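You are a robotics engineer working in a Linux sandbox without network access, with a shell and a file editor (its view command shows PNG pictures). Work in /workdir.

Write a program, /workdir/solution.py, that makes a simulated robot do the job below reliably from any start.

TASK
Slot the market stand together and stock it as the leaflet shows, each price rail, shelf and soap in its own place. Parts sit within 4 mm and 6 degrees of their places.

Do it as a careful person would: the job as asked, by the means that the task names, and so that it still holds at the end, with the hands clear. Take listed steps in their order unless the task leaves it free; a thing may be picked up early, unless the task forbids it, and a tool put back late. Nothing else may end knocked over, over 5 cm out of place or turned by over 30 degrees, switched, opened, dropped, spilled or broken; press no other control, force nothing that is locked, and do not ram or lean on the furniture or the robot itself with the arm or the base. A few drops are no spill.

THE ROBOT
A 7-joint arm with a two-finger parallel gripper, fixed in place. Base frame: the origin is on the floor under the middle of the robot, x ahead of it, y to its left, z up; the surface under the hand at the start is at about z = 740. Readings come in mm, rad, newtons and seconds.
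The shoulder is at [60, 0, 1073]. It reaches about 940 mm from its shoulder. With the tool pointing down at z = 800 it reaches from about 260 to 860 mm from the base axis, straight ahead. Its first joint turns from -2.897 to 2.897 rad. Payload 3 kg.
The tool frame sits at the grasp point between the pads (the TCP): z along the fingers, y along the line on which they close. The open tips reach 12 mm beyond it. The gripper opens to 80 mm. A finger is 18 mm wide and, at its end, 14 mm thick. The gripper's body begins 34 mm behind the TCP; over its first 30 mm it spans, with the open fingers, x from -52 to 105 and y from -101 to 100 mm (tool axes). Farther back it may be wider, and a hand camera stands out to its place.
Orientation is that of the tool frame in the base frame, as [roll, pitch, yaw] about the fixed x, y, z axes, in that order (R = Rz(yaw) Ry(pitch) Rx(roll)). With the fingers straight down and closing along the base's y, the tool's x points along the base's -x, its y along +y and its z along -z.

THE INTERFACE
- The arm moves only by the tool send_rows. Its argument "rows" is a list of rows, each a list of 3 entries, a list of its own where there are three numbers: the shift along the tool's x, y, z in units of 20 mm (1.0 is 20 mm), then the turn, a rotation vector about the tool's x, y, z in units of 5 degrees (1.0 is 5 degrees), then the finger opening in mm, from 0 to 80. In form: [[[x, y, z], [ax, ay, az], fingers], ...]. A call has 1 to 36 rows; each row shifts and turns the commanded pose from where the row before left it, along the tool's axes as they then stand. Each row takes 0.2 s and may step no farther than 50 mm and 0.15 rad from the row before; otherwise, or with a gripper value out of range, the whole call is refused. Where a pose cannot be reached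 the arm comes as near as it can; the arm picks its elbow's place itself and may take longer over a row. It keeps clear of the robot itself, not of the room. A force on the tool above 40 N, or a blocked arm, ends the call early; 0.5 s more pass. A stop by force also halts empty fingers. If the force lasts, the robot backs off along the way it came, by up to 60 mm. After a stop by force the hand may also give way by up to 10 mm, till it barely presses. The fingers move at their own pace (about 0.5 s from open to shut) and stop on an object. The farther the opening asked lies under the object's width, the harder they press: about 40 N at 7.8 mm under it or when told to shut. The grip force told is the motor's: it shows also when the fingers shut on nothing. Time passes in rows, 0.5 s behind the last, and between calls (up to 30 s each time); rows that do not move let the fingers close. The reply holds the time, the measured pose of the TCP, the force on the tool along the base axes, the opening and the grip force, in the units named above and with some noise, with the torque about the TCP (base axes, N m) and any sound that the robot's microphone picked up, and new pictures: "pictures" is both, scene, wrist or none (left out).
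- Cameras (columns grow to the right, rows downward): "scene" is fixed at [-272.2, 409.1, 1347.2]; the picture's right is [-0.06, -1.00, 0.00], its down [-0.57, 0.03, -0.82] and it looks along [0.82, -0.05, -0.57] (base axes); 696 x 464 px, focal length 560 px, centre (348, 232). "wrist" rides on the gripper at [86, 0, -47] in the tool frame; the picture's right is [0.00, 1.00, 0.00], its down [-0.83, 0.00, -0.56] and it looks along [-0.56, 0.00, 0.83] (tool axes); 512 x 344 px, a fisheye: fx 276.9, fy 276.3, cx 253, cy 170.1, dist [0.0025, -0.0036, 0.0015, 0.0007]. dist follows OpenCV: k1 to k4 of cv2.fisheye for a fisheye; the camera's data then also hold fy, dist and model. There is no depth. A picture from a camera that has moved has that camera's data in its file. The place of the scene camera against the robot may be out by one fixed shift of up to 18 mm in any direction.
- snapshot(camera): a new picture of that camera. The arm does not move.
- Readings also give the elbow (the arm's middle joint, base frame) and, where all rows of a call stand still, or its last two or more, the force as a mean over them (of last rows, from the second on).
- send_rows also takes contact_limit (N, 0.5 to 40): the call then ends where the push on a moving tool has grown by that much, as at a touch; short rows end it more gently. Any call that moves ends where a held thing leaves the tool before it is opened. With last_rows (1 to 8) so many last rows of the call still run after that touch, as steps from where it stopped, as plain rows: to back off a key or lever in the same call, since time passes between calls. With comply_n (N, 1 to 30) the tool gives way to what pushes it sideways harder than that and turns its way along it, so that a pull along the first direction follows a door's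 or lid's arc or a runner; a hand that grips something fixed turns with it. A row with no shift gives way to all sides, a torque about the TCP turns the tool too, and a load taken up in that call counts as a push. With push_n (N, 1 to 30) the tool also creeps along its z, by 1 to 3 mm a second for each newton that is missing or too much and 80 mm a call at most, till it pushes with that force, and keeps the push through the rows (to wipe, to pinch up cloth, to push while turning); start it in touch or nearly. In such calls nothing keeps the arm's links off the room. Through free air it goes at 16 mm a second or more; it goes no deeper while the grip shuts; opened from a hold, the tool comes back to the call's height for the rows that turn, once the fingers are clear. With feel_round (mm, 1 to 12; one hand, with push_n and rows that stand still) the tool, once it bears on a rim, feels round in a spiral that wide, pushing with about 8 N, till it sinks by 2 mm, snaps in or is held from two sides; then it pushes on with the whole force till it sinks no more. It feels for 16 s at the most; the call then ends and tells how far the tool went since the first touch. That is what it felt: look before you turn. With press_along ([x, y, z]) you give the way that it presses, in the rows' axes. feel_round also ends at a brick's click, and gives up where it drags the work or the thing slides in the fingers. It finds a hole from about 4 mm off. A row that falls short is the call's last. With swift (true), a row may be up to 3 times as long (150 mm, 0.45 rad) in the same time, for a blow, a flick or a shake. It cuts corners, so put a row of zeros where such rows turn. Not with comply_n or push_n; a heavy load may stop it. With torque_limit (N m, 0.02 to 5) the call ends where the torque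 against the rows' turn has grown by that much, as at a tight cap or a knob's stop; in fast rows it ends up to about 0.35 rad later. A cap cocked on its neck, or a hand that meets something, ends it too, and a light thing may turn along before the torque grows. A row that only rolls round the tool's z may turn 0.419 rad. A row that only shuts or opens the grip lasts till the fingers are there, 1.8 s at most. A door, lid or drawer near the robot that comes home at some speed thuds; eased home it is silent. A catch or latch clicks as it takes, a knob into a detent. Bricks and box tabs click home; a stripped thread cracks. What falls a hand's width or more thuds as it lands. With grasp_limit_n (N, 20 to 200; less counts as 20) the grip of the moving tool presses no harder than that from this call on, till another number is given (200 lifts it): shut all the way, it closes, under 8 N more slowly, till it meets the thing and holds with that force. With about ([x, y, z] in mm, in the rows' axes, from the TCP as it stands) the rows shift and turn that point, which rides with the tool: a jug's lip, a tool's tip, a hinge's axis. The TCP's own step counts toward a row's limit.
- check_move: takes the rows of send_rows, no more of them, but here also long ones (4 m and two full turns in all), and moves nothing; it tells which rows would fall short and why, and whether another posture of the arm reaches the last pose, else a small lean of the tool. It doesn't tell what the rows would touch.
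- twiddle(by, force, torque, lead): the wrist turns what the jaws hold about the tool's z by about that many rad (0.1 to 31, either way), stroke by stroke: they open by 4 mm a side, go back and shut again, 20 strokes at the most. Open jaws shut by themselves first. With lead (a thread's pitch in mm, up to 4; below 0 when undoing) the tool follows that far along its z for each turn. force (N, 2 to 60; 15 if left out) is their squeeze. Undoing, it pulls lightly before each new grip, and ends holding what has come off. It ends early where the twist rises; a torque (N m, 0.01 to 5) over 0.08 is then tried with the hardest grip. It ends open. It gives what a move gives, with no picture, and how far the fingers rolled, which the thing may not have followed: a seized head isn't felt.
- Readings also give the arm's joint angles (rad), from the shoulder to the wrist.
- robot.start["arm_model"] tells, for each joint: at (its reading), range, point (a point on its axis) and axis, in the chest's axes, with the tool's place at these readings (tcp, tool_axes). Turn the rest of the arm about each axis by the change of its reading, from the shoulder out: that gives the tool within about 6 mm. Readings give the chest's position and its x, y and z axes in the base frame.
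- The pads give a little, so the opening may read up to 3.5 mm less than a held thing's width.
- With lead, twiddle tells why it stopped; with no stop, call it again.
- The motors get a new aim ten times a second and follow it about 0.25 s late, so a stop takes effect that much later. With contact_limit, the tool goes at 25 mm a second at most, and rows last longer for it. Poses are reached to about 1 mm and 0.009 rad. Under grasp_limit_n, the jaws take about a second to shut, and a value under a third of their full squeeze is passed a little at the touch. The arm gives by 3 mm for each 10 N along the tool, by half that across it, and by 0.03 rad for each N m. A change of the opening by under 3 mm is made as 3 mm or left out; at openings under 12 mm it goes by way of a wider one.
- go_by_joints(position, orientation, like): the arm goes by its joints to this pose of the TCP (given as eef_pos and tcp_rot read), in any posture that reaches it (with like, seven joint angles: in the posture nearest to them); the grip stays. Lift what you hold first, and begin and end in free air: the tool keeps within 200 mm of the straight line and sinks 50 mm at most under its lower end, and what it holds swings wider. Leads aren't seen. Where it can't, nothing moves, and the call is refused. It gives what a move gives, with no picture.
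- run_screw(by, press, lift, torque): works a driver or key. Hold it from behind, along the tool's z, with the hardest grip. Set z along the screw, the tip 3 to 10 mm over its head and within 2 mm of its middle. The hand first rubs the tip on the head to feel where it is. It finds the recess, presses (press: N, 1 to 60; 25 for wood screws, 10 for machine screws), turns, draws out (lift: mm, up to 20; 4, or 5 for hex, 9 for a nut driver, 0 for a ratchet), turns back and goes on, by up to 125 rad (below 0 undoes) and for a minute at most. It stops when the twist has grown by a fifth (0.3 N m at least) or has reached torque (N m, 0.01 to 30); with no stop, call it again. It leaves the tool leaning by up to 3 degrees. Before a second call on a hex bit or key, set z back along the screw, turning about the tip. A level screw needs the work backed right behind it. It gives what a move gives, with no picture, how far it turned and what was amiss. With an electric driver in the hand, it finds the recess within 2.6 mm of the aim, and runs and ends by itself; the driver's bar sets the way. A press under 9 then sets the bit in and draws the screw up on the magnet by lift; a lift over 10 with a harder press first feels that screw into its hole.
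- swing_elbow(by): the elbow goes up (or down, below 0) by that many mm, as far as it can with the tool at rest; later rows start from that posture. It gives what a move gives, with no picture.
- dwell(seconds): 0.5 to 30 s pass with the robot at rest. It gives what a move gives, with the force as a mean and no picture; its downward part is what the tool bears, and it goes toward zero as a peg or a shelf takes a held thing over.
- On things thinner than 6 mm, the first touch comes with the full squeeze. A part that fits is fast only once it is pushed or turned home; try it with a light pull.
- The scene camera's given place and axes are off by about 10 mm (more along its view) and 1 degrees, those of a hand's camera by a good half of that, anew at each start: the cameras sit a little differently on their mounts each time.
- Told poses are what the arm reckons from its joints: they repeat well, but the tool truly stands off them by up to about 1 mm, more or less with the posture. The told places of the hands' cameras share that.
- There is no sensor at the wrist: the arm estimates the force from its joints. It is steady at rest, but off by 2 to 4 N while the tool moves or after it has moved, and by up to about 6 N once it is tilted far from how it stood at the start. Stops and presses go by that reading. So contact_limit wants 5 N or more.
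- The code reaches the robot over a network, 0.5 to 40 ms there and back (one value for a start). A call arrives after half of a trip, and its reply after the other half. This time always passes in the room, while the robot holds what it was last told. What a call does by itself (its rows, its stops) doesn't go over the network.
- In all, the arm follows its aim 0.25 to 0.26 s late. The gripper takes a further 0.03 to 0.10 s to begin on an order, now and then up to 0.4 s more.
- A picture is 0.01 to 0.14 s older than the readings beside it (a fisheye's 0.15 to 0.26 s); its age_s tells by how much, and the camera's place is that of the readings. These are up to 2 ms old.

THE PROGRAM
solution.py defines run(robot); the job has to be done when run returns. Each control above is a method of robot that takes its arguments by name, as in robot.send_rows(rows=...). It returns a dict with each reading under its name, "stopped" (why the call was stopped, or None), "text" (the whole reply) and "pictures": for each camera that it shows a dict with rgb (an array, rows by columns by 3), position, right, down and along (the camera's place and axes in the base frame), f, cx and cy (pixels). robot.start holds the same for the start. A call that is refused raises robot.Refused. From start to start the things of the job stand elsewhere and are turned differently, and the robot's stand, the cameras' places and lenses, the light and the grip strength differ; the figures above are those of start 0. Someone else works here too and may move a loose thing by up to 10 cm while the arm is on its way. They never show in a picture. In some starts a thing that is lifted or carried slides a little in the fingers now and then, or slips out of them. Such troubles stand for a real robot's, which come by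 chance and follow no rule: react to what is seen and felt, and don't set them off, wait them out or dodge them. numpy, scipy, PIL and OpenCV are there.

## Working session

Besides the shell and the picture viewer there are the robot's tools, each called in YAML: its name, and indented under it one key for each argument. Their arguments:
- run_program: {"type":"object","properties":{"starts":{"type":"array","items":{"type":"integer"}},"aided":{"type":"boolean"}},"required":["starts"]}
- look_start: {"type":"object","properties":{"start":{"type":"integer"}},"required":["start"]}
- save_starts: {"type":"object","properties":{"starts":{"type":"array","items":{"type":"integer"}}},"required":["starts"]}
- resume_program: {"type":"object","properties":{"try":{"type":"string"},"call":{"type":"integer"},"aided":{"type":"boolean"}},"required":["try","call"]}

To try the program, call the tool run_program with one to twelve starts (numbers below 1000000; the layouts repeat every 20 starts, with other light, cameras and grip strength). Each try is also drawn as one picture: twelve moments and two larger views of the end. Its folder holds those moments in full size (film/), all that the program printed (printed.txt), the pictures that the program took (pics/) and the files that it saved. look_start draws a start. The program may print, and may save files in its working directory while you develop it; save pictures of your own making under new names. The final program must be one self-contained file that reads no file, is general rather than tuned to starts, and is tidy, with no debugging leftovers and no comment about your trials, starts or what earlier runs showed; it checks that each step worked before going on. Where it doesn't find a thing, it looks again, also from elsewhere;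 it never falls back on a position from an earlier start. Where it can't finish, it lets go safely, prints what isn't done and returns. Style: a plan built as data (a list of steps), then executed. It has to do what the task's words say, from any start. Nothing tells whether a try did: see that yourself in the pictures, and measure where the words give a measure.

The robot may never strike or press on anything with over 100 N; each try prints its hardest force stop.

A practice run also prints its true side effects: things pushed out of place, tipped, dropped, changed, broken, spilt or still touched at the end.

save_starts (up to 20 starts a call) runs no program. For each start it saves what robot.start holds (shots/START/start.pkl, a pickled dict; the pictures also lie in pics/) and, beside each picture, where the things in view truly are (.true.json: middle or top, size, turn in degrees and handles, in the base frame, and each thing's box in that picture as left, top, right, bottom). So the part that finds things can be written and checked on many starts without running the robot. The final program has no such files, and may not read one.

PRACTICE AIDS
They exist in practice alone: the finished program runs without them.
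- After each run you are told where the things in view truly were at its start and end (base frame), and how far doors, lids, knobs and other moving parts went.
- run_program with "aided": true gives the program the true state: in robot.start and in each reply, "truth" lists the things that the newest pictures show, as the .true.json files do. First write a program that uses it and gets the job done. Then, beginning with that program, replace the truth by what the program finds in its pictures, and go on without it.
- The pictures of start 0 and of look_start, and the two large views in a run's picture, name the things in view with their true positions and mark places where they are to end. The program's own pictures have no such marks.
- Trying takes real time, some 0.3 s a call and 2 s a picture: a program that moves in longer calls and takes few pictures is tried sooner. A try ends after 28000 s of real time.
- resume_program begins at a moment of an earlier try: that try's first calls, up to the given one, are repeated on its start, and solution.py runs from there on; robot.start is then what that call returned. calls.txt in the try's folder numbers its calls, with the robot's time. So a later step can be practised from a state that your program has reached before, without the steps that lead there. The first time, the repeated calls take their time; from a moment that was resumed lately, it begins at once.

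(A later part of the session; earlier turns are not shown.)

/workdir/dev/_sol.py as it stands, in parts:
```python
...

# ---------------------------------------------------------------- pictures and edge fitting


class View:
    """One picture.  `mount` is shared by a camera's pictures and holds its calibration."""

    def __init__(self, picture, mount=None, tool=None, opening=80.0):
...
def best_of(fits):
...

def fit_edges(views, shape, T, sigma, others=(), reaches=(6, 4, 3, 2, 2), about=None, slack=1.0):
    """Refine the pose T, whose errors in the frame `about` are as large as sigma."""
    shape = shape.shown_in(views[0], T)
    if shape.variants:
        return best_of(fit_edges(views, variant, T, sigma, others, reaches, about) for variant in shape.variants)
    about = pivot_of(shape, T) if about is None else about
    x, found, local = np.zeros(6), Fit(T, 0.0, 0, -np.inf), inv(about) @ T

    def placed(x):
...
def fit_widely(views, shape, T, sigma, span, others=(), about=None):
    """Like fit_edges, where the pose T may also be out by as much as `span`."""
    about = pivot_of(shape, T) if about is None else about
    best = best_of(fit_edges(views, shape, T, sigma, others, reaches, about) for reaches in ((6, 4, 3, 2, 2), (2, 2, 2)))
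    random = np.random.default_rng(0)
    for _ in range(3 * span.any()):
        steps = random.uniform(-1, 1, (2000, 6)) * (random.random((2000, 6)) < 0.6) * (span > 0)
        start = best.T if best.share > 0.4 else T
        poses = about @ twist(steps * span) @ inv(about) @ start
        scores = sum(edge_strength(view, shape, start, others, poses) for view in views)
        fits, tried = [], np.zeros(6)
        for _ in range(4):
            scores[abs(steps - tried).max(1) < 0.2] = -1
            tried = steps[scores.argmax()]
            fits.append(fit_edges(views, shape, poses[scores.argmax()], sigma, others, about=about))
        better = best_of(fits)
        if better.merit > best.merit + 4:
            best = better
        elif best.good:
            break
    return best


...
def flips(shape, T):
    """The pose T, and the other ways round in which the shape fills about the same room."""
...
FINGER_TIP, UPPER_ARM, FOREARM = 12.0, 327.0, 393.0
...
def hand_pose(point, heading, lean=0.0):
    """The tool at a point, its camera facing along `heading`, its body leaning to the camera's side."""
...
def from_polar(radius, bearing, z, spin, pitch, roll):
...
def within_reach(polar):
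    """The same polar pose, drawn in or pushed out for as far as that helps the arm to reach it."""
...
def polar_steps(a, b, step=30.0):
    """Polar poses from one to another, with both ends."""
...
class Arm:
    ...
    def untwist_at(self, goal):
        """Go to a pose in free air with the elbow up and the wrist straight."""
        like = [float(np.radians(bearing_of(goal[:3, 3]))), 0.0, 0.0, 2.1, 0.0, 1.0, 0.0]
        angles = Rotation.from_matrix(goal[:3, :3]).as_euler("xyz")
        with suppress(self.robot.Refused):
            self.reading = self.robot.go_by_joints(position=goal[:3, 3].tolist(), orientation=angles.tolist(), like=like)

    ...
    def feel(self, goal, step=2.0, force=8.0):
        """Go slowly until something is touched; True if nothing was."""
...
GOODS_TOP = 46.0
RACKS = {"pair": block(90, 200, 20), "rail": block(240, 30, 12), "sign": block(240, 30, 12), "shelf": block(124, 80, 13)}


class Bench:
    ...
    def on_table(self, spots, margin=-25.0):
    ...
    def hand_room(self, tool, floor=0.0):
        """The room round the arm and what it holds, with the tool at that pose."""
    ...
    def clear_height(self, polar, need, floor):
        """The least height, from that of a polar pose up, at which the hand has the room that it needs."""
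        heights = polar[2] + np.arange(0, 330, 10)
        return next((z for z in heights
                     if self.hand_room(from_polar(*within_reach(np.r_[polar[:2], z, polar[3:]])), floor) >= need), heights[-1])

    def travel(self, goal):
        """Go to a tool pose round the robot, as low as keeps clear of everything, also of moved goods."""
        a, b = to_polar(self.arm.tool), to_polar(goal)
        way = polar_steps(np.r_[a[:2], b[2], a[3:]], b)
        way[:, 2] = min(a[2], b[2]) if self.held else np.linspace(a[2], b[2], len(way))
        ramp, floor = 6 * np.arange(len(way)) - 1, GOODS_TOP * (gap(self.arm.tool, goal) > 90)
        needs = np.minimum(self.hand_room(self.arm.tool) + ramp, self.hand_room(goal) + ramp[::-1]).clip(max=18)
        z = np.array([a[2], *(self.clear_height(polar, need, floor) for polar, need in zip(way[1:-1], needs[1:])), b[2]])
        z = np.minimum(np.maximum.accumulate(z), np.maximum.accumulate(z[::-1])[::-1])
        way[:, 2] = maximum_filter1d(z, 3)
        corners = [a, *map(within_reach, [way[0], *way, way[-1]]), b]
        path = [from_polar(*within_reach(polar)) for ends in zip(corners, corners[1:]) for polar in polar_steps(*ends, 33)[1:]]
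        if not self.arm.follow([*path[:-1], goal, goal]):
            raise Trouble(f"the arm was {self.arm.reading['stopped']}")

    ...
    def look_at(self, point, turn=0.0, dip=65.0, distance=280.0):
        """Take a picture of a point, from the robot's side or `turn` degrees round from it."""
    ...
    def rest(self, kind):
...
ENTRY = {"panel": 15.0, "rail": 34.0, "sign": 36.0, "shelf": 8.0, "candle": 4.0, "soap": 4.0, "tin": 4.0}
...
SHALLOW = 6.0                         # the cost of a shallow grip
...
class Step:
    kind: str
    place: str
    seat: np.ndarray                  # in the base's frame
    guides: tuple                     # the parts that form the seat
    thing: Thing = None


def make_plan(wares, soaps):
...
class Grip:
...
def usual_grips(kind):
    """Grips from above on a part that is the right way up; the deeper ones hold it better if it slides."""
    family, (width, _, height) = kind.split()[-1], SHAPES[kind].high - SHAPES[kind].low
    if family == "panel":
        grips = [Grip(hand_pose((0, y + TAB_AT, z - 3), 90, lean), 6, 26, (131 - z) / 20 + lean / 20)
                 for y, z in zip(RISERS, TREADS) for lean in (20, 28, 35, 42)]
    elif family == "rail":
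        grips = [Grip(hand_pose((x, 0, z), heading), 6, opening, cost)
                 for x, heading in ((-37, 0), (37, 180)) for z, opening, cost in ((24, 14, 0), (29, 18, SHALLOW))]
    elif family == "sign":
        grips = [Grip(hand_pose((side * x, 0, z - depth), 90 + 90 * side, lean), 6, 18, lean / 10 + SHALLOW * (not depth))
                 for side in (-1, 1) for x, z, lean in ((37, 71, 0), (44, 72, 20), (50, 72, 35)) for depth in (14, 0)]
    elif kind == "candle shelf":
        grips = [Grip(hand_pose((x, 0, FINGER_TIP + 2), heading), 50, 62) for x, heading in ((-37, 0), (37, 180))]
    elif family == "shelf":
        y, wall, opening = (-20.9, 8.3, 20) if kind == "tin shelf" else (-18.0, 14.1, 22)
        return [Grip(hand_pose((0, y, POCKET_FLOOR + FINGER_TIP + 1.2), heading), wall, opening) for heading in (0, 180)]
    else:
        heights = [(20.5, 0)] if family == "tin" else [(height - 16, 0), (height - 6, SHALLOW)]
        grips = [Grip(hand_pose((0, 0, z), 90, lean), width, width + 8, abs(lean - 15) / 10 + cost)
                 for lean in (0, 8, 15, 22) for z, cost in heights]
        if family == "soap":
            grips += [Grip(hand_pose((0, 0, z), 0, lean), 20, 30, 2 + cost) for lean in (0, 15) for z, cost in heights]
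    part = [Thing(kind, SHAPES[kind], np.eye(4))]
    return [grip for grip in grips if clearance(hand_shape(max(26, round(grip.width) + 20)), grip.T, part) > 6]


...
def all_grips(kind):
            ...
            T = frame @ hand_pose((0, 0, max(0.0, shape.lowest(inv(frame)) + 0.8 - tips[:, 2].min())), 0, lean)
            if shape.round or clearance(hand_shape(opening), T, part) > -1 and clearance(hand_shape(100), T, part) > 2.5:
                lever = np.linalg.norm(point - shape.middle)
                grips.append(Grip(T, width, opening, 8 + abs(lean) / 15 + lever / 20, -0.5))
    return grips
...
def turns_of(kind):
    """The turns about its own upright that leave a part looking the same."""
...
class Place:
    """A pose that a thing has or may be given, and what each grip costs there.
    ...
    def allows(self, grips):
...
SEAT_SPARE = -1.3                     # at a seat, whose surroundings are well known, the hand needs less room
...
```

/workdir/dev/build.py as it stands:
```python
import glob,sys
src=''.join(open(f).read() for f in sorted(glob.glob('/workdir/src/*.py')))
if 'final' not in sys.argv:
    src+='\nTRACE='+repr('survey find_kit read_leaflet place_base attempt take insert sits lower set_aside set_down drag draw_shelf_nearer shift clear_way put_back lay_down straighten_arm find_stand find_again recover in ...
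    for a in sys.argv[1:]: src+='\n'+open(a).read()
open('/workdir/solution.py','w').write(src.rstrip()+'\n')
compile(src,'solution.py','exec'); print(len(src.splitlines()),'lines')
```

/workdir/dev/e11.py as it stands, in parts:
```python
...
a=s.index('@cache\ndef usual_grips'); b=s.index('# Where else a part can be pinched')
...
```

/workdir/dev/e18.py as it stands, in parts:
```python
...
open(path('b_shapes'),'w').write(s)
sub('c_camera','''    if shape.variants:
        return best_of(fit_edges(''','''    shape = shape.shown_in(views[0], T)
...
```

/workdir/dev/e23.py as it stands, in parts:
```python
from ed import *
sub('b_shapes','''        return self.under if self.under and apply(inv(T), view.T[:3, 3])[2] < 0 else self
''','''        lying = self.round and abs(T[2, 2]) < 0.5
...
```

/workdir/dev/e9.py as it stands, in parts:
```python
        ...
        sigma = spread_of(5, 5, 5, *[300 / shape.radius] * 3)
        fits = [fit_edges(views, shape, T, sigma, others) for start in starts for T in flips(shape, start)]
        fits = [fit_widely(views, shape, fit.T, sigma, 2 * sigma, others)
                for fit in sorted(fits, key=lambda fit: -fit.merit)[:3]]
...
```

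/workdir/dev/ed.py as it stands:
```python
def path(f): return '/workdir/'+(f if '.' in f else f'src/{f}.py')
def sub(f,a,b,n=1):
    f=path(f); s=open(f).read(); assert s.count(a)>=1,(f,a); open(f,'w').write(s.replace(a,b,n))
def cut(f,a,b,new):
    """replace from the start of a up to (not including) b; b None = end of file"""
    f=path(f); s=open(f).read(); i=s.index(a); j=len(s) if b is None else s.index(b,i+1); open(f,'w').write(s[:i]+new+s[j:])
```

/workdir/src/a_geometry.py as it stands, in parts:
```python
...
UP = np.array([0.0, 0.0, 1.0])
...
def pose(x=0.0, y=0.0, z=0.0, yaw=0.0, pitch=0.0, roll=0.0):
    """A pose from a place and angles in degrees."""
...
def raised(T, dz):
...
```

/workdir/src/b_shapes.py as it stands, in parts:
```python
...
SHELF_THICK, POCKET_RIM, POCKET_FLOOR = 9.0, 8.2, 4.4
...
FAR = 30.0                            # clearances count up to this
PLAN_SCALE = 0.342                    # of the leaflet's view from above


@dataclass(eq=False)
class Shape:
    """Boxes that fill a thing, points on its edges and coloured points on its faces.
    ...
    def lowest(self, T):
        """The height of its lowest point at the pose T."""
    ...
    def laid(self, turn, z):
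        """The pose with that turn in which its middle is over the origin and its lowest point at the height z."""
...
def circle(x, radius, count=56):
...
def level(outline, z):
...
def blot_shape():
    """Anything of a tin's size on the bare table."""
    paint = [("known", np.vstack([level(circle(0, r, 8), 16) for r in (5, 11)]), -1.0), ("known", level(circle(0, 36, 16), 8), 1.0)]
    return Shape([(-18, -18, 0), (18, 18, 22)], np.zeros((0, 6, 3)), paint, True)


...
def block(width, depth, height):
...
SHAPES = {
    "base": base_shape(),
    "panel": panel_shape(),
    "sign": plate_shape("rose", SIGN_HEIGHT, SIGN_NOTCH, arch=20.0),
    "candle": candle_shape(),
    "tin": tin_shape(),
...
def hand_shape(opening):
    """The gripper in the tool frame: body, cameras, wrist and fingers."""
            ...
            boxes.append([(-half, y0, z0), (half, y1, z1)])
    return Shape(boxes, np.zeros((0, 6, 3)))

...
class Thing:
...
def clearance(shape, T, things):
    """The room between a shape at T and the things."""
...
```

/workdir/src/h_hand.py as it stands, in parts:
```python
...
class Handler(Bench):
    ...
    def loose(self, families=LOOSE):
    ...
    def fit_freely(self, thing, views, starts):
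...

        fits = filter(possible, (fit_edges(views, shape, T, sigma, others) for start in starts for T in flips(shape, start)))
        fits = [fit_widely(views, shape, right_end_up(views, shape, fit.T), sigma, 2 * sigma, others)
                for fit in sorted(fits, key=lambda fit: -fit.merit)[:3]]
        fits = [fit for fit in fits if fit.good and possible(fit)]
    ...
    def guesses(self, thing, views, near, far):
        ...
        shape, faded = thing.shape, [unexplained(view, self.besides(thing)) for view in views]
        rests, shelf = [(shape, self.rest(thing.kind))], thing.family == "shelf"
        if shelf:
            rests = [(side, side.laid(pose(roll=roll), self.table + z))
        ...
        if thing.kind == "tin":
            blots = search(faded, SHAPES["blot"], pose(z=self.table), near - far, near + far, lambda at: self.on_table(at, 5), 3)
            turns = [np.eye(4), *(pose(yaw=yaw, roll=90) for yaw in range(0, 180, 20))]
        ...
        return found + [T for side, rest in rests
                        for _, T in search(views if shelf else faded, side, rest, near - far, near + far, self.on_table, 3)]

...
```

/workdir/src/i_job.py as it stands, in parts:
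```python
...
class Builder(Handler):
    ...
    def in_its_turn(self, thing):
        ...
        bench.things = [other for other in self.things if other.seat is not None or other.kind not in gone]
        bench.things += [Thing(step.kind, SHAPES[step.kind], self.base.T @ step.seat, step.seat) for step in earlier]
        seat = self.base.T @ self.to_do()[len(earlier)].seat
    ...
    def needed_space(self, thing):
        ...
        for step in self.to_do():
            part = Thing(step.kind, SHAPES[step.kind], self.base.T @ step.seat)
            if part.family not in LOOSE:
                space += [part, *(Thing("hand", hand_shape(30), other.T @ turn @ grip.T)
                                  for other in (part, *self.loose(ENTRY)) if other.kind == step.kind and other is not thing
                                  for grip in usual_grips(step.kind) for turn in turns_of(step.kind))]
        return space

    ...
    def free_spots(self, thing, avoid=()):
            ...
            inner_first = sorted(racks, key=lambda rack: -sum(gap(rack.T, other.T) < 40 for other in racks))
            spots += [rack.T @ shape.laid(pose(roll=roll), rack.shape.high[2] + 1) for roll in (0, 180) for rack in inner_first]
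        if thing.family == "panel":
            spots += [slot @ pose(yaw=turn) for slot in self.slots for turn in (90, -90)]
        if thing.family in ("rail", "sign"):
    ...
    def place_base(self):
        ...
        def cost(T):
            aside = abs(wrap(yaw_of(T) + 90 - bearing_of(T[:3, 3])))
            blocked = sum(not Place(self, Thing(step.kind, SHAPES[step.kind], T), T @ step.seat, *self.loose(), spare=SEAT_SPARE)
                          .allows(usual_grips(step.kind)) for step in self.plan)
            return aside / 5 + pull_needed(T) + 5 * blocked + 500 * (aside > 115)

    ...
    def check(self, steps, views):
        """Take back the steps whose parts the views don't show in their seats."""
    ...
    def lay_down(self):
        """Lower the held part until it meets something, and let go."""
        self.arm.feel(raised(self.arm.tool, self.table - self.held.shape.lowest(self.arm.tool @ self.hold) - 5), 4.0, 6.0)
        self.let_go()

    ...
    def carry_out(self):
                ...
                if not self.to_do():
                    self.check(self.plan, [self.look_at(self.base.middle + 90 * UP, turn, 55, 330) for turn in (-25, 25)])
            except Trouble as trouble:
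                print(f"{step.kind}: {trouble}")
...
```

```bash
cd /workdir/dev; cat > e25.py <<'EOF'
from ed import *
sub('b_shapes','''    paint = [("known", np.vstack([level(circle(0, r, 8), 16) for r in (5, 11)]), -1.0), ("known", level(circle(0, 36, 16), 8), 1.0)]
    return Shape([(-18, -18, 0), (18, 18, 22)], np.zeros((0, 6, 3)), paint, True)
''','''    inside, around = np.vstack([level(circle(0, r, 8), 16) for r in (5, 11)]), level(circle(0, 36, 16), 8)
    return Shape([(-18, -18, 0), (18, 18, 22)], NO_EDGES, [("known", inside, -1.0), ("known", around, 1.0)], True)
''')
sub('b_shapes','return Shape(boxes, np.zeros((0, 6, 3)))','return Shape(boxes, NO_EDGES)')
sub('e_arm','np.zeros((0, 6, 3))','NO_EDGES')
sub('b_shapes','''view from above


@dataclass''','''view from above
NO_EDGES = np.zeros((0, 6, 3))


@dataclass''')
sub('c_camera','''    best = best_of(fit_edges(views, shape, T, sigma, others, reaches, about) for reaches in ((6, 4, 3, 2, 2), (2, 2, 2)))
''','''    best = best_of(fit_edges(views, shape, T, sigma, others, reaches, about) for reaches in (REACHES, (2, 2, 2)))
''')
sub('c_camera','others=(), reaches=(6, 4, 3, 2, 2), about=None','others=(), reaches=REACHES, about=None')
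sub('c_camera','''edge fitting


class View''','''edge fitting

REACHES = (6, 4, 3, 2, 2)             # how many pixels away an edge is looked for, round by round


class View''')
sub('e_arm','''        angles = Rotation.from_matrix(goal[:3, :3]).as_euler("xyz")
''','''        place, angles = goal[:3, 3].tolist(), Rotation.from_matrix(goal[:3, :3]).as_euler("xyz").tolist()
''')
sub('e_arm','position=goal[:3, 3].tolist(), orientation=angles.tolist(), like=like','position=place, orientation=angles, like=like')
sub('f_bench','''RACKS = {"pair": block(90, 200, 20), "rail": block(240, 30, 12), "sign": block(240, 30, 12), "shelf": block(124, 80, 13)}
''','''RACKS = {"pair": block(90, 200, 20), "rail": block(240, 30, 12), "sign": block(240, 30, 12),
         "shelf": block(124, 80, 13)}
''')
sub('f_bench','''        heights = polar[2] + np.arange(0, 330, 10)
        return next((z for z in heights
                     if self.hand_room(from_polar(*within_reach(np.r_[polar[:2], z, polar[3:]])), floor) >= need), heights[-1])
''','''        for z in polar[2] + np.arange(0, 330, 10):
            if self.hand_room(from_polar(*within_reach(np.r_[polar[:2], z, polar[3:]])), floor) >= need:
                break
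        return z
''')
sub('f_bench','''        z = np.array([a[2], *(self.clear_height(polar, need, floor) for polar, need in zip(way[1:-1], needs[1:])), b[2]])
''','''        z = np.r_[a[2], [self.clear_height(polar, need, floor) for polar, need in zip(way[1:-1], needs[1:])], b[2]]
''')
sub('f_bench','''        path = [from_polar(*within_reach(polar)) for ends in zip(corners, corners[1:]) for polar in polar_steps(*ends, 33)[1:]]
''','''        path = [from_polar(*within_reach(polar))
                for ends in zip(corners, corners[1:]) for polar in polar_steps(*ends, 33)[1:]]
''')
sub('g_grips','''        grips = [Grip(hand_pose((side * x, 0, z - depth), 90 + 90 * side, lean), 6, 18, lean / 10 + SHALLOW * (not depth))
                 for side in (-1, 1) for x, z, lean in ((37, 71, 0), (44, 72, 20), (50, 72, 35)) for depth in (14, 0)]
''','''        grips = [Grip(hand_pose((side * x, 0, z - depth), 90 + 90 * side, lean), 6, 18, lean / 10 + cost)
                 for side in (-1, 1) for x, z, lean in ((37, 71, 0), (44, 72, 20), (50, 72, 35))
                 for depth, cost in ((14, 0), (0, SHALLOW))]
''')
sub('g_grips','''        return [Grip(hand_pose((0, y, POCKET_FLOOR + FINGER_TIP + 1.2), heading), wall, opening) for heading in (0, 180)]
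''','''        in_pocket = 0, y, POCKET_FLOOR + FINGER_TIP + 1.2
        return [Grip(hand_pose(in_pocket, heading), wall, opening) for heading in (0, 180)]
''')
sub('g_grips','''            if shape.round or clearance(hand_shape(opening), T, part) > -1 and clearance(hand_shape(100), T, part) > 2.5:
''','''            if shape.round or all(clearance(hand_shape(wide), T, part) > least
                                  for wide, least in ((opening, -1), (100, 2.5))):
''')
sub('h_hand','''        fits = filter(possible, (fit_edges(views, shape, T, sigma, others) for start in starts for T in flips(shape, start)))
''','''        fits = [fit_edges(views, shape, T, sigma, others) for start in starts for T in flips(shape, start)]
''')
sub('h_hand','for fit in sorted(fits, key=lambda fit: -fit.merit)[:3]]','for fit in sorted(filter(possible, fits), key=lambda fit: -fit.merit)[:3]]')
sub('h_hand','''        rests, shelf = [(shape, self.rest(thing.kind))], thing.family == "shelf"
''','''        rests, shelf, box = [(shape, self.rest(thing.kind))], thing.family == "shelf", (near - far, near + far)
''')
sub('h_hand','pose(z=self.table), near - far, near + far, lambda at: self.on_table(at, 5), 3)','pose(z=self.table), *box, lambda at: self.on_table(at, 5), 3)')
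sub('h_hand','side, rest, near - far, near + far, self.on_table, 3)]','side, rest, *box, self.on_table, 3)]')
sub('i_job','''                space += [part, *(Thing("hand", hand_shape(30), other.T @ turn @ grip.T)
                                  for other in (part, *self.loose(ENTRY)) if other.kind == step.kind and other is not thing
                                  for grip in usual_grips(step.kind) for turn in turns_of(step.kind))]
''','''                alike = [other for other in (part, *self.loose(ENTRY)) if other.kind == step.kind and other is not thing]
                space += [part, *(Thing("hand", hand_shape(30), other.T @ turn @ grip.T) for other in alike
                                  for grip in usual_grips(step.kind) for turn in turns_of(step.kind))]
''')
sub('i_job','''                alike = [other for other in (part, *self.loose(ENTRY)) if other.kind == step.kind and other is not thing]
''','''                alike = [t for t in (part, *self.loose(ENTRY)) if t.kind == step.kind and t is not thing]
''')
sub('i_job','''            spots += [rack.T @ shape.laid(pose(roll=roll), rack.shape.high[2] + 1) for roll in (0, 180) for rack in inner_first]
''','''            spots += [rack.T @ shape.laid(pose(roll=roll), rack.shape.high[2] + 1)
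                      for roll in (0, 180) for rack in inner_first]
''')
sub('i_job','''            blocked = sum(not Place(self, Thing(step.kind, SHAPES[step.kind], T), T @ step.seat, *self.loose(), spare=SEAT_SPARE)
                          .allows(usual_grips(step.kind)) for step in self.plan)
''','''            parts = [step.part_on(T) for step in self.plan]
            blocked = sum(not Place(self, part, part.T, *self.loose(), spare=SEAT_SPARE).allows(usual_grips(part.kind))
                          for part in parts)
''')
sub('g_grips','''    thing: Thing = None

''','''    thing: Thing = None               # the part that has been put there

    def part_on(self, base):
        """Its part as it will sit on a base at that pose."""
        return Thing(self.kind, SHAPES[self.kind], base @ self.seat, self.seat)

''')
sub('i_job','[Thing(step.kind, SHAPES[step.kind], self.base.T @ step.seat, step.seat) for step in earlier]','[step.part_on(self.base.T) for step in earlier]')
sub('i_job','part = Thing(step.kind, SHAPES[step.kind], self.base.T @ step.seat)','part = step.part_on(self.base.T)',2)
sub('i_job','''        self.arm.feel(raised(self.arm.tool, self.table - self.held.shape.lowest(self.arm.tool @ self.hold) - 5), 4.0, 6.0)
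''','''        height = self.held.shape.lowest(self.arm.tool @ self.hold) - self.table
        self.arm.feel(raised(self.arm.tool, -height - 5), 4.0, 6.0)
''')
sub('i_job','''                    self.check(self.plan, [self.look_at(self.base.middle + 90 * UP, turn, 55, 330) for turn in (-25, 25)])
''','''                    middle = self.base.middle + 90 * UP
                    self.check(self.plan, [self.look_at(middle, turn, 55, 330) for turn in (-25, 25)])
''')
EOF
python e25.py; cd ..; awk 'length>120{print FILENAME":"FNR": "$0}' src/*.py; python dev/build.py; cd dev; ls ../runs | tail -25 | tr '\n' ' '; time python dry.py 017_start47 017_start58 017_start60 017_start56 2>&1 | cut -c1-500
```

```text
2310 lines
014_start52 015_start42 015_start43 015_start47 015_start48 015_start50 015_start51 015_start53 015_start54 015_start55 015_start56 016_start0 017_start46 017_start47 017_start49 017_start51 017_start52 017_start53 017_start56 017_start57 017_start58 017_start60 018_start49 019_start60 020_start60 017_start47 11s left 0 DRAG base 57 | ppa128 | ppa128 | ASIDE sign(6,L20,r664)[855. 360. 740.   0.   0.  40.] | tra24 | sra24 | cra24 | tsh17 | DRAG soap shelf 76 | ssh17 | csh14 | ssi58 | cca27 | cca27 | gso30 | pso40 | bso40 | tti20 | tti20 | tti20
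017_start58 12s left 0 ASIDE pink soap(4,L15,r552)[ 600.  -15.  740.    0.    0. -120.] | DRAG base 32 | ppa128 | ppa128 | ASIDE sign(6,L20,r727)[ 835. -430.  760.    0.    0.  -28.] | tra24 | sra24 | cra24 | tsh17 | DRAG soap shelf 36 | ssh17 | csh14 | ssi58 | cca27 | cca27 | gso30 | pso40 | bso40 | tti20 | tti20 | tti20
017_start60 11s left 0 ASIDE candle(15,L22,r860)[240. 510. 740.   0.   0.   0.] | ppa128 | ppa128 | ASIDE sign(4,L0,r675)[843. 273. 760.   0.   0.  29.] | tra24 | sra24 | cra24 | tsh17 | ssh17 | csh14 | ssi57 | cca27 | cca27 | gso40 | pso40 | bso40 | tti20 | tti20 | tti20
017_start56 10s left 0 ppa128 | ppa88 | ASIDE sign(5,L0,r790)[495. 285. 740.   0.   0. 100.] | tra24 | sra24 | cra24 | tsh17 | ssh17 | csh14 | ssi57 | cca27 | cca27 | gso40 | pso40 | bso40 | tti20 | tti20 | tti20
real	0m44.620s
user	0m42.739s
sys	0m3.255s
```

```bash
cd /workdir; rm -rf dev/src_021; cp -r src dev/src_021; df -h /workdir | tail -1; du -sh runs
```

```text
/dev/vda        252G   11G   71G  13% /
8.8G	runs
```

run_program:
  starts: [78,59,61,62,64,65,66,67,69,70]

```text
start 78: the program ran to its end; ended at 1315 s after 876 calls; force stops 0; side effects: none; picture: runs/021_start78/film.png
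truly, at the start (base frame, mm): stand base middle [783.0, -132.0, 750.0], turned 2.0 degrees; stepped side panel middle [799.0, -384.0, 839.0], turned -118.0 degrees; stepped side panel middle [775.0, -430.0, 839.0], turned -118.0 degrees; price rail middle [569.0, -447.0, 761.0], turned -89.0 degrees; price rail middle [602.0, -447.0, 761.0], turned -89.0 degrees; price rail middle [536.0, -447.0, 761.0], turned -89.0 degrees; arched sign middle [635.0, -446.0, 784.0], turned -89.0 degrees; tin shelf middle [800.0, 113.0, 758.0], turned -92.0 degrees; soap shelf middle [880.0, 111.0, 758.0], turned -92.0 degrees; candle shelf middle [720.0, 116.0, 758.0], turned -92.0 degrees; balm tin middle [557.0, 161.0, 751.0], turned -81.0 degrees; guest soap middle [550.0, -101.0, 763.0], turned -113.0 degrees; balm tin middle [550.0, 14.0, 751.0], turned -169.0 degrees; guest soap middle [611.0, -39.0, 763.0], turned 60.0 degrees; balm tin middle [630.0, 75.0, 751.0], turned -88.0 degrees; guest soap middle [629.0, 167.0, 763.0], turned -123.0 degrees
truly, at the end (base frame, mm): stand base middle [762.0, -136.0, 750.0], turned 3.0 degrees; stepped side panel middle [858.0, -131.0, 840.0], turned -177.0 degrees; stepped side panel middle [666.0, -142.0, 840.0], turned -177.0 degrees; price rail middle [758.0, -56.0, 779.0], turned -177.0 degrees; price rail middle [761.0, -108.0, 819.0], turned -177.0 degrees; price rail middle [763.0, -160.0, 859.0], turned -177.0 degrees; arched sign middle [767.0, -215.0, 941.0], turned 3.0 degrees; tin shelf middle [759.0, -72.0, 800.0], turned -177.0 degrees; soap shelf middle [762.0, -123.0, 840.0], turned -177.0 degrees; candle shelf middle [764.0, -176.0, 880.0], turned -177.0 degrees; balm tin middle [760.0, -72.0, 811.0], turned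 -163.0 degrees; guest soap middle [822.0, -119.0, 863.0], turned -176.0 degrees; balm tin middle [819.0, -67.0, 811.0], turned 1.0 degrees; guest soap middle [762.0, -124.0, 863.0], turned -177.0 degrees; balm tin middle [699.0, -74.0, 811.0], turned -145.0 degrees; guest soap middle [702.0, -127.0, 863.0], turned 4.0 degrees
[174] tin rail: the fingers met something on their way to the sign
[736] tin: the tin isn't where it was
[876] The stand is built and stocked.
done 17/17 calls 876 pics 157 real 2282s cpu 231s mem 812

start 59: the program ran to its end; ended at 1525 s after 732 calls; force stops 0; side effects: none; picture: runs/021_start59/film.png
truly, at the start (base frame, mm): stand base middle [540.0, 526.0, 750.0], turned -41.0 degrees; stepped side panel middle [738.0, 451.0, 839.0], turned -38.0 degrees; stepped side panel middle [779.0, 419.0, 839.0], turned -38.0 degrees; price rail middle [638.0, 213.0, 761.0], turned -47.0 degrees; price rail middle [662.0, 236.0, 761.0], turned -47.0 degrees; price rail middle [614.0, 190.0, 761.0], turned -47.0 degrees; arched sign middle [686.0, 258.0, 784.0], turned -47.0 degrees; tin shelf middle [347.0, 740.0, 758.0], turned -41.0 degrees; soap shelf middle [400.0, 800.0, 758.0], turned -41.0 degrees; candle shelf middle [295.0, 680.0, 758.0], turned -41.0 degrees; balm tin middle [330.0, 443.0, 751.0], turned 24.0 degrees; guest soap middle [358.0, 497.0, 763.0], turned -36.0 degrees; balm tin middle [196.0, 663.0, 751.0], turned 26.0 degrees; guest soap middle [267.0, 504.0, 763.0], turned -152.0 degrees; balm tin middle [325.0, 548.0, 751.0], turned -28.0 degrees; guest soap middle [387.0, 386.0, 763.0], turned 161.0 degrees
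truly, at the end (base frame, mm): stand base middle [537.0, 523.0, 750.0], turned -41.0 degrees; stepped side panel middle [462.0, 587.0, 841.0], turned -41.0 degrees; stepped side panel middle [608.0, 461.0, 841.0], turned -41.0 degrees; price rail middle [483.0, 462.0, 779.0], turned -41.0 degrees; price rail middle [516.0, 501.0, 819.0], turned -41.0 degrees; price rail middle [549.0, 541.0, 859.0], turned -41.0 degrees; arched sign middle [776.0, 458.0, 800.0], turned -127.0 degrees; tin shelf middle [493.0, 474.0, 801.0], turned -41.0 degrees; soap shelf middle [564.0, 610.0, 824.0], turned 3.0 degrees; candle shelf middle [294.0, 680.0, 758.0], turned -41.0 degrees; balm tin middle [330.0, 443.0, 751.0], turned 24.0 degrees; guest soap middle [358.0, 497.0, 763.0], turned -36.0 degrees; balm tin middle [196.0, 663.0, 751.0], turned 26.0 degrees; guest soap middle [267.0, 504.0, 763.0], turned -152.0 degrees; balm tin middle [325.0, 548.0, 751.0], turned -28.0 degrees; guest soap middle [387.0, 386.0, 763.0], turned 161.0 degrees
[350] soap shelf: it has slipped out of the fingers
[455] soap shelf: the soap shelf isn't where it was
[508] soap shelf: the soap shelf is nowhere to be seen
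[527] soap shelf: the soap shelf can't be reached
[549] soap shelf: the fingers missed the soap shelf
[583] soap shelf: the soap shelf isn't where it was
[732] Not done: soap shelf (middle tabs), candle shelf (top tabs), sign (posts), candle (pocket 1 of the top shelf), candle (pocket 2 of the top shelf), green soap (pocket 1 of the middle shelf), pink soap (pocket 2 of the middle shelf), blue soap (pocket 3 of the middle shelf), tin (pocket 1 of the lowest shelf), tin (pocket 2 of the lowest shelf), tin (pocket 3 of the lowest shelf)
done 6/17 calls 732 pics 166 real 2316s cpu 488s mem 1042

start 61: the program ran to its end; ended at 1244 s after 830 calls; force stops 0; side effects: none; picture: runs/021_start61/film.png
truly, at the start (base frame, mm): stand base middle [557.0, 427.0, 750.0], turned -126.0 degrees; stepped side panel middle [711.0, 289.0, 839.0], turned -39.0 degrees; stepped side panel middle [751.0, 256.0, 839.0], turned -39.0 degrees; price rail middle [616.0, 65.0, 761.0], turned -45.0 degrees; price rail middle [640.0, 88.0, 761.0], turned -45.0 degrees; price rail middle [593.0, 41.0, 761.0], turned -45.0 degrees; arched sign middle [663.0, 111.0, 784.0], turned -45.0 degrees; tin shelf middle [321.0, 562.0, 758.0], turned -39.0 degrees; soap shelf middle [371.0, 624.0, 758.0], turned -39.0 degrees; candle shelf middle [271.0, 500.0, 758.0], turned -39.0 degrees; balm tin middle [131.0, 515.0, 751.0], turned -102.0 degrees; guest soap middle [253.0, 348.0, 763.0], turned -53.0 degrees; balm tin middle [468.0, 258.0, 751.0], turned -133.0 degrees; guest soap middle [437.0, 189.0, 763.0], turned -174.0 degrees; balm tin middle [195.0, 658.0, 751.0], turned -34.0 degrees; guest soap middle [377.0, 294.0, 763.0], turned -49.0 degrees
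truly, at the end (base frame, mm): stand base middle [561.0, 427.0, 750.0], turned -125.0 degrees; stepped side panel middle [505.0, 349.0, 840.0], turned -125.0 degrees; stepped side panel middle [616.0, 506.0, 840.0], turned -125.0 degrees; price rail middle [494.0, 475.0, 779.0], turned -125.0 degrees; price rail middle [537.0, 444.0, 819.0], turned -126.0 degrees; price rail middle [579.0, 414.0, 859.0], turned -126.0 degrees; arched sign middle [624.0, 382.0, 941.0], turned -125.0 degrees; tin shelf middle [507.0, 465.0, 800.0], turned -125.0 degrees; soap shelf middle [550.0, 435.0, 840.0], turned -125.0 degrees; candle shelf middle [592.0, 404.0, 880.0], turned -125.0 degrees; balm tin middle [506.0, 466.0, 811.0], turned 43.0 degrees; guest soap middle [585.0, 483.0, 863.0], turned 55.0 degrees; balm tin middle [471.0, 417.0, 811.0], turned 116.0 degrees; guest soap middle [549.0, 435.0, 863.0], turned 55.0 degrees; balm tin middle [541.0, 515.0, 811.0], turned 140.0 degrees; guest soap middle [516.0, 386.0, 863.0], turned -125.0 degrees
[830] The stand is built and stocked.
done 17/17 calls 830 pics 151 real 2214s cpu 210s mem 1105

start 62: the program ran to its end; ended at 1112 s after 799 calls; force stops 0; side effects: none; picture: runs/021_start62/film.png
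truly, at the start (base frame, mm): stand base middle [469.0, 479.0, 750.0], turned -44.0 degrees; stepped side panel middle [606.0, 372.0, 839.0], turned -50.0 degrees; stepped side panel middle [639.0, 332.0, 839.0], turned -50.0 degrees; price rail middle [558.0, 123.0, 761.0], turned -49.0 degrees; price rail middle [583.0, 145.0, 761.0], turned -49.0 degrees; price rail middle [533.0, 102.0, 761.0], turned -49.0 degrees; arched sign middle [609.0, 166.0, 784.0], turned -49.0 degrees; tin shelf middle [284.0, 667.0, 758.0], turned -50.0 degrees; soap shelf middle [346.0, 718.0, 758.0], turned -50.0 degrees; candle shelf middle [223.0, 616.0, 758.0], turned -50.0 degrees; balm tin middle [92.0, 526.0, 751.0], turned 127.0 degrees; guest soap middle [224.0, 461.0, 763.0], turned -116.0 degrees; balm tin middle [354.0, 393.0, 751.0], turned -43.0 degrees; guest soap middle [158.0, 555.0, 763.0], turned -17.0 degrees; balm tin middle [143.0, 482.0, 751.0], turned 82.0 degrees; guest soap middle [285.0, 448.0, 763.0], turned -50.0 degrees
truly, at the end (base frame, mm): stand base middle [514.0, 511.0, 750.0], turned -46.0 degrees; stepped side panel middle [447.0, 580.0, 840.0], turned -46.0 degrees; stepped side panel middle [581.0, 442.0, 840.0], turned -46.0 degrees; price rail middle [456.0, 454.0, 779.0], turned -46.0 degrees; price rail middle [493.0, 491.0, 819.0], turned -46.0 degrees; price rail middle [531.0, 527.0, 859.0], turned -46.0 degrees; arched sign middle [570.0, 566.0, 941.0], turned -46.0 degrees; tin shelf middle [467.0, 465.0, 800.0], turned -46.0 degrees; soap shelf middle [505.0, 502.0, 840.0], turned -46.0 degrees; candle shelf middle [543.0, 538.0, 880.0], turned -46.0 degrees; balm tin middle [466.0, 464.0, 811.0], turned -10.0 degrees;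 guest soap middle [464.0, 545.0, 863.0], turned -46.0 degrees; balm tin middle [509.0, 421.0, 811.0], turned 1.0 degrees; guest soap middle [505.0, 503.0, 863.0], turned -46.0 degrees; balm tin middle [424.0, 508.0, 811.0], turned -55.0 degrees; guest soap middle [547.0, 459.0, 863.0], turned -45.0 degrees
[54] panel: the stand has been moved
[799] The stand is built and stocked.
done 17/17 calls 799 pics 145 real 2141s cpu 196s mem 1361

start 64: the program ran to its end; ended at 1124 s after 658 calls; force stops 0; side effects: ms shelf candle is still touched; picture: runs/021_start64/film.png
truly, at the start (base frame, mm): stand base middle [463.0, 392.0, 750.0], turned -45.0 degrees; stepped side panel middle [663.0, 313.0, 839.0], turned -34.0 degrees; stepped side panel middle [706.0, 283.0, 839.0], turned -34.0 degrees; price rail middle [564.0, 104.0, 761.0], turned -47.0 degrees; price rail middle [588.0, 126.0, 761.0], turned -47.0 degrees; price rail middle [540.0, 81.0, 761.0], turned -47.0 degrees; arched sign middle [611.0, 149.0, 784.0], turned -47.0 degrees; tin shelf middle [274.0, 592.0, 758.0], turned -45.0 degrees; soap shelf middle [330.0, 648.0, 758.0], turned -45.0 degrees; candle shelf middle [217.0, 535.0, 758.0], turned -45.0 degrees; balm tin middle [94.0, 509.0, 751.0], turned -89.0 degrees; guest soap middle [245.0, 284.0, 763.0], turned -62.0 degrees; balm tin middle [175.0, 423.0, 751.0], turned -21.0 degrees; guest soap middle [256.0, 391.0, 763.0], turned 33.0 degrees; balm tin middle [423.0, 661.0, 751.0], turned -56.0 degrees; guest soap middle [488.0, 579.0, 763.0], turned -115.0 degrees
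truly, at the end (base frame, mm): stand base middle [463.0, 392.0, 750.0], turned -45.0 degrees; stepped side panel middle [529.0, 326.0, 841.0], turned -45.0 degrees; stepped side panel middle [393.0, 462.0, 841.0], turned -45.0 degrees; price rail middle [405.0, 335.0, 779.0], turned -45.0 degrees; price rail middle [441.0, 373.0, 819.0], turned -45.0 degrees; price rail middle [477.0, 411.0, 859.0], turned -45.0 degrees; arched sign middle [715.0, 344.0, 800.0], turned -124.0 degrees; tin shelf middle [416.0, 347.0, 801.0], turned -45.0 degrees; soap shelf middle [452.0, 385.0, 841.0], turned -45.0 degrees; candle shelf middle [564.0, 547.0, 924.0], turned 139.0 degrees; balm tin middle [94.0, 509.0, 751.0], turned -89.0 degrees; guest soap middle [245.0, 284.0, 763.0], turned -62.0 degrees; balm tin middle [175.0, 423.0, 751.0], turned -21.0 degrees; guest soap middle [256.0, 391.0, 763.0], turned 33.0 degrees; balm tin middle [423.0, 661.0, 751.0], turned -56.0 degrees; guest soap middle [735.0, 152.0, 763.0], turned -120.0 degrees
[355] soap shelf: it has slipped out of the fingers
[425] soap shelf: the fingers met something on their way to the soap shelf
[436] soap shelf: the fingers met something on their way to the soap shelf
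[482] soap shelf: the arm fell short
[483] soap shelf: the arm fell short
[511] soap shelf: the soap shelf isn't where it was
~~~~~^^
  File "solution.py", line 2231, in g
    try: r = f(self, *a, **k)
             ~^^^^^^^^^^^^^^^
  File "solution.py", line 2157, in recover
    self.put_back()
    ~~~~~~~~~~~~~^^
  File "solution.py", line 2231, in g
    try: r = f(self, *a, **k)
             ~^^^^^^^^^^^^^^^
  File "solution.py", line 2132, in put_back
    for T in [thing.T] * thing.level + 
done 7/17 calls 658 pics 123 real 2163s cpu 314s mem 992

start 65: the program ran to its end; ended at 1083 s after 755 calls; force stops 0; side effects: none; picture: runs/021_start65/film.png
truly, at the start (base frame, mm): stand base middle [533.0, 413.0, 750.0], turned -46.0 degrees; stepped side panel middle [705.0, 282.0, 839.0], turned -47.0 degrees; stepped side panel middle [740.0, 244.0, 839.0], turned -47.0 degrees; price rail middle [611.0, 79.0, 761.0], turned -53.0 degrees; price rail middle [638.0, 99.0, 761.0], turned -53.0 degrees; price rail middle [585.0, 59.0, 761.0], turned -53.0 degrees; arched sign middle [664.0, 119.0, 784.0], turned -53.0 degrees; tin shelf middle [335.0, 615.0, 758.0], turned -44.0 degrees; soap shelf middle [390.0, 673.0, 758.0], turned -44.0 degrees; candle shelf middle [280.0, 557.0, 758.0], turned -44.0 degrees; balm tin middle [140.0, 558.0, 751.0], turned -47.0 degrees; guest soap middle [182.0, 525.0, 763.0], turned 138.0 degrees; balm tin middle [187.0, 424.0, 751.0], turned -25.0 degrees; guest soap middle [294.0, 453.0, 763.0], turned 163.0 degrees; balm tin middle [138.0, 473.0, 751.0], turned -26.0 degrees; guest soap middle [268.0, 360.0, 763.0], turned 3.0 degrees
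truly, at the end (base frame, mm): stand base middle [534.0, 416.0, 750.0], turned -46.0 degrees; stepped side panel middle [600.0, 346.0, 840.0], turned -46.0 degrees; stepped side panel middle [467.0, 485.0, 840.0], turned -46.0 degrees; price rail middle [475.0, 360.0, 779.0], turned -46.0 degrees; price rail middle [512.0, 396.0, 819.0], turned -46.0 degrees; price rail middle [550.0, 432.0, 859.0], turned -46.0 degrees; arched sign middle [589.0, 470.0, 941.0], turned -46.0 degrees; tin shelf middle [486.0, 370.0, 800.0], turned -46.0 degrees; soap shelf middle [524.0, 406.0, 840.0], turned -46.0 degrees; candle shelf middle [561.0, 443.0, 880.0], turned -46.0 degrees; balm tin middle [444.0, 413.0, 811.0], turned -165.0 degrees; guest soap middle [483.0, 450.0, 863.0], turned 134.0 degrees; balm tin middle [486.0, 369.0, 811.0], turned -160.0 degrees; guest soap middle [524.0, 407.0, 863.0], turned 134.0 degrees; balm tin middle [527.0, 326.0, 811.0], turned -163.0 degrees; guest soap middle [565.0, 362.0, 863.0], turned -46.0 degrees
[755] The stand is built and stocked.
done 17/17 calls 755 pics 135 real 2064s cpu 163s mem 1036

start 66: the program ran to its end; ended at 1429 s after 903 calls; force stops 0; side effects: none; picture: runs/021_start66/film.png
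truly, at the start (base frame, mm): stand base middle [559.0, 326.0, 750.0], turned -45.0 degrees; stepped side panel middle [733.0, 205.0, 839.0], turned -66.0 degrees; stepped side panel middle [755.0, 158.0, 839.0], turned -66.0 degrees; price rail middle [604.0, -19.0, 761.0], turned -44.0 degrees; price rail middle [627.0, 5.0, 761.0], turned -44.0 degrees; price rail middle [581.0, -43.0, 761.0], turned -44.0 degrees; arched sign middle [650.0, 29.0, 784.0], turned -44.0 degrees; tin shelf middle [364.0, 532.0, 758.0], turned -40.0 degrees; soap shelf middle [415.0, 593.0, 758.0], turned -40.0 degrees; candle shelf middle [312.0, 471.0, 758.0], turned -40.0 degrees; balm tin middle [121.0, 454.0, 751.0], turned 127.0 degrees; guest soap middle [320.0, 340.0, 763.0], turned 176.0 degrees; balm tin middle [264.0, 418.0, 751.0], turned -142.0 degrees; guest soap middle [324.0, 272.0, 763.0], turned -146.0 degrees; balm tin middle [162.0, 372.0, 751.0], turned 96.0 degrees; guest soap middle [425.0, 238.0, 763.0], turned -172.0 degrees
truly, at the end (base frame, mm): stand base middle [560.0, 323.0, 750.0], turned -45.0 degrees; stepped side panel middle [491.0, 390.0, 840.0], turned -45.0 degrees; stepped side panel middle [628.0, 255.0, 840.0], turned -45.0 degrees; price rail middle [503.0, 265.0, 779.0], turned 135.0 degrees; price rail middle [540.0, 302.0, 819.0], turned -45.0 degrees; price rail middle [576.0, 339.0, 859.0], turned 135.0 degrees; arched sign middle [614.0, 378.0, 941.0], turned 135.0 degrees; tin shelf middle [514.0, 276.0, 800.0], turned -45.0 degrees; soap shelf middle [551.0, 314.0, 840.0], turned -45.0 degrees; candle shelf middle [588.0, 351.0, 880.0], turned -45.0 degrees; balm tin middle [470.0, 318.0, 811.0], turned -23.0 degrees;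 guest soap middle [509.0, 356.0, 863.0], turned 136.0 degrees; balm tin middle [556.0, 234.0, 811.0], turned -142.0 degrees; guest soap middle [551.0, 315.0, 863.0], turned 136.0 degrees; balm tin middle [514.0, 277.0, 811.0], turned -21.0 degrees; guest soap middle [594.0, 273.0, 863.0], turned 136.0 degrees
[496] candle: the arm fell short
[497] candle: the arm fell short
[543] candle: the candle isn't where it was
[572] candle: the candle isn't where it was
[903] The stand is built and stocked.
done 17/17 calls 903 pics 166 real 2493s cpu 282s mem 1045

start 67: the program ran to its end; ended at 1276 s after 866 calls; force stops 0; side effects: none; picture: runs/021_start67/film.png
truly, at the start (base frame, mm): stand base middle [602.0, 519.0, 750.0], turned -49.0 degrees; stepped side panel middle [738.0, 394.0, 839.0], turned -52.0 degrees; stepped side panel middle [770.0, 353.0, 839.0], turned -52.0 degrees; price rail middle [636.0, 185.0, 761.0], turned -46.0 degrees; price rail middle [660.0, 208.0, 761.0], turned -46.0 degrees; price rail middle [613.0, 162.0, 761.0], turned -46.0 degrees; arched sign middle [684.0, 231.0, 784.0], turned -46.0 degrees; tin shelf middle [389.0, 715.0, 758.0], turned -35.0 degrees; soap shelf middle [435.0, 780.0, 758.0], turned -35.0 degrees; candle shelf middle [343.0, 649.0, 758.0], turned -35.0 degrees; balm tin middle [127.0, 629.0, 751.0], turned 70.0 degrees; guest soap middle [357.0, 491.0, 763.0], turned 161.0 degrees; balm tin middle [228.0, 637.0, 751.0], turned 69.0 degrees; guest soap middle [404.0, 361.0, 763.0], turned -163.0 degrees; balm tin middle [254.0, 511.0, 751.0], turned 141.0 degrees; guest soap middle [306.0, 548.0, 763.0], turned -127.0 degrees
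truly, at the end (base frame, mm): stand base middle [569.0, 489.0, 750.0], turned -49.0 degrees; stepped side panel middle [505.0, 561.0, 840.0], turned -49.0 degrees; stepped side panel middle [632.0, 417.0, 840.0], turned -49.0 degrees; price rail middle [508.0, 435.0, 779.0], turned -48.0 degrees; price rail middle [547.0, 470.0, 819.0], turned -48.0 degrees; price rail middle [586.0, 504.0, 859.0], turned -48.0 degrees; arched sign middle [627.0, 540.0, 941.0], turned -48.0 degrees; tin shelf middle [520.0, 445.0, 800.0], turned -49.0 degrees; soap shelf middle [559.0, 481.0, 840.0], turned -48.0 degrees; candle shelf middle [598.0, 515.0, 880.0], turned -49.0 degrees; balm tin middle [480.0, 490.0, 811.0], turned -38.0 degrees; guest soap middle [519.0, 527.0, 863.0], turned 132.0 degrees; balm tin middle [519.0, 445.0, 811.0], turned -54.0 degrees; guest soap middle [559.0, 482.0, 863.0], turned 132.0 degrees; balm tin middle [559.0, 400.0, 811.0], turned -3.0 degrees; guest soap middle [599.0, 437.0, 863.0], turned 132.0 degrees
[143] tin rail: it has slipped out of the fingers
[795] tin: it has slipped out of the fingers
[866] The stand is built and stocked.
done 17/17 calls 866 pics 154 real 2202s cpu 216s mem 1004

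start 69: the program ran to its end; ended at 1066 s after 761 calls; force stops 0; side effects: none; picture: runs/021_start69/film.png
truly, at the start (base frame, mm): stand base middle [496.0, 421.0, 750.0], turned 115.0 degrees; stepped side panel middle [669.0, 266.0, 839.0], turned -60.0 degrees; stepped side panel middle [694.0, 221.0, 839.0], turned -60.0 degrees; price rail middle [555.0, 75.0, 761.0], turned -46.0 degrees; price rail middle [579.0, 98.0, 761.0], turned -46.0 degrees; price rail middle [532.0, 52.0, 761.0], turned -46.0 degrees; arched sign middle [603.0, 121.0, 784.0], turned -46.0 degrees; tin shelf middle [273.0, 601.0, 758.0], turned -45.0 degrees; soap shelf middle [329.0, 658.0, 758.0], turned -45.0 degrees; candle shelf middle [217.0, 544.0, 758.0], turned -45.0 degrees; balm tin middle [145.0, 512.0, 751.0], turned -123.0 degrees; guest soap middle [244.0, 322.0, 763.0], turned -57.0 degrees; balm tin middle [162.0, 391.0, 751.0], turned -86.0 degrees; guest soap middle [177.0, 720.0, 763.0], turned 71.0 degrees; balm tin middle [257.0, 388.0, 751.0], turned 131.0 degrees; guest soap middle [417.0, 163.0, 763.0], turned -77.0 degrees
truly, at the end (base frame, mm): stand base middle [496.0, 421.0, 750.0], turned 115.0 degrees; stepped side panel middle [537.0, 335.0, 840.0], turned -65.0 degrees; stepped side panel middle [455.0, 508.0, 840.0], turned -65.0 degrees; price rail middle [423.0, 387.0, 779.0], turned -65.0 degrees; price rail middle [470.0, 409.0, 819.0], turned -65.0 degrees; price rail middle [517.0, 431.0, 859.0], turned -65.0 degrees; arched sign middle [567.0, 454.0, 941.0], turned -65.0 degrees; tin shelf middle [437.0, 394.0, 800.0], turned -65.0 degrees; soap shelf middle [485.0, 416.0, 840.0], turned -65.0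 degrees; candle shelf middle [531.0, 437.0, 880.0], turned -65.0 degrees; balm tin middle [462.0, 340.0, 811.0], turned -145.0 degrees; guest soap middle [459.0, 471.0, 863.0], turned 115.0 degrees; balm tin middle [436.0, 393.0, 811.0], turned 120.0 degrees; guest soap middle [485.0, 417.0, 863.0], turned -65.0 degrees; balm tin middle [410.0, 448.0, 811.0], turned -9.0 degrees; guest soap middle [511.0, 363.0, 863.0], turned -65.0 degrees
[761] The stand is built and stocked.
done 17/17 calls 761 pics 135 real 1917s cpu 168s mem 980

start 70: the program ran to its end; ended at 1067 s after 783 calls; force stops 0; side effects: none; picture: runs/021_start70/film.png
truly, at the start (base frame, mm): stand base middle [765.0, -9.0, 750.0], turned -91.0 degrees; stepped side panel middle [797.0, -235.0, 839.0], turned -69.0 degrees; stepped side panel middle [815.0, -284.0, 839.0], turned -69.0 degrees; price rail middle [578.0, -292.0, 761.0], turned -94.0 degrees; price rail middle [611.0, -294.0, 761.0], turned -94.0 degrees; price rail middle [545.0, -290.0, 761.0], turned -94.0 degrees; arched sign middle [644.0, -296.0, 784.0], turned -94.0 degrees; tin shelf middle [790.0, 279.0, 758.0], turned -96.0 degrees; soap shelf middle [869.0, 270.0, 758.0], turned -96.0 degrees; candle shelf middle [710.0, 287.0, 758.0], turned -96.0 degrees; balm tin middle [556.0, 383.0, 751.0], turned 38.0 degrees; guest soap middle [524.0, 65.0, 763.0], turned -68.0 degrees; balm tin middle [613.0, 311.0, 751.0], turned -82.0 degrees; guest soap middle [595.0, 244.0, 763.0], turned -72.0 degrees; balm tin middle [535.0, 251.0, 751.0], turned 152.0 degrees; guest soap middle [576.0, 176.0, 763.0], turned 103.0 degrees
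truly, at the end (base frame, mm): stand base middle [763.0, -9.0, 750.0], turned -91.0 degrees; stepped side panel middle [764.0, 87.0, 840.0], turned -91.0 degrees; stepped side panel middle [762.0, -105.0, 840.0], turned -91.0 degrees; price rail middle [682.0, -8.0, 779.0], turned -91.0 degrees; price rail middle [734.0, -9.0, 819.0], turned -91.0 degrees; price rail middle [786.0, -9.0, 859.0], turned -91.0 degrees; arched sign middle [841.0, -10.0, 941.0], turned 89.0 degrees; tin shelf middle [697.0, -9.0, 800.0], turned -91.0 degrees; soap shelf middle [750.0, -9.0, 840.0], turned -91.0 degrees; candle shelf middle [802.0, -10.0, 880.0], turned -91.0 degrees; balm tin middle [695.0, -69.0, 811.0], turned -81.0 degrees; guest soap middle [751.0, 50.0, 863.0], turned -91.0 degrees; balm tin middle [696.0, -9.0, 811.0], turned 158.0 degrees; guest soap middle [750.0, -9.0, 863.0], turned -91.0 degrees; balm tin middle [698.0, 51.0, 811.0], turned 32.0 degrees; guest soap middle [750.0, -70.0, 863.0], turned 89.0 degrees
[783] The stand is built and stocked.
done 17/17 calls 783 pics 138 real 1908s cpu 169s mem 992
```

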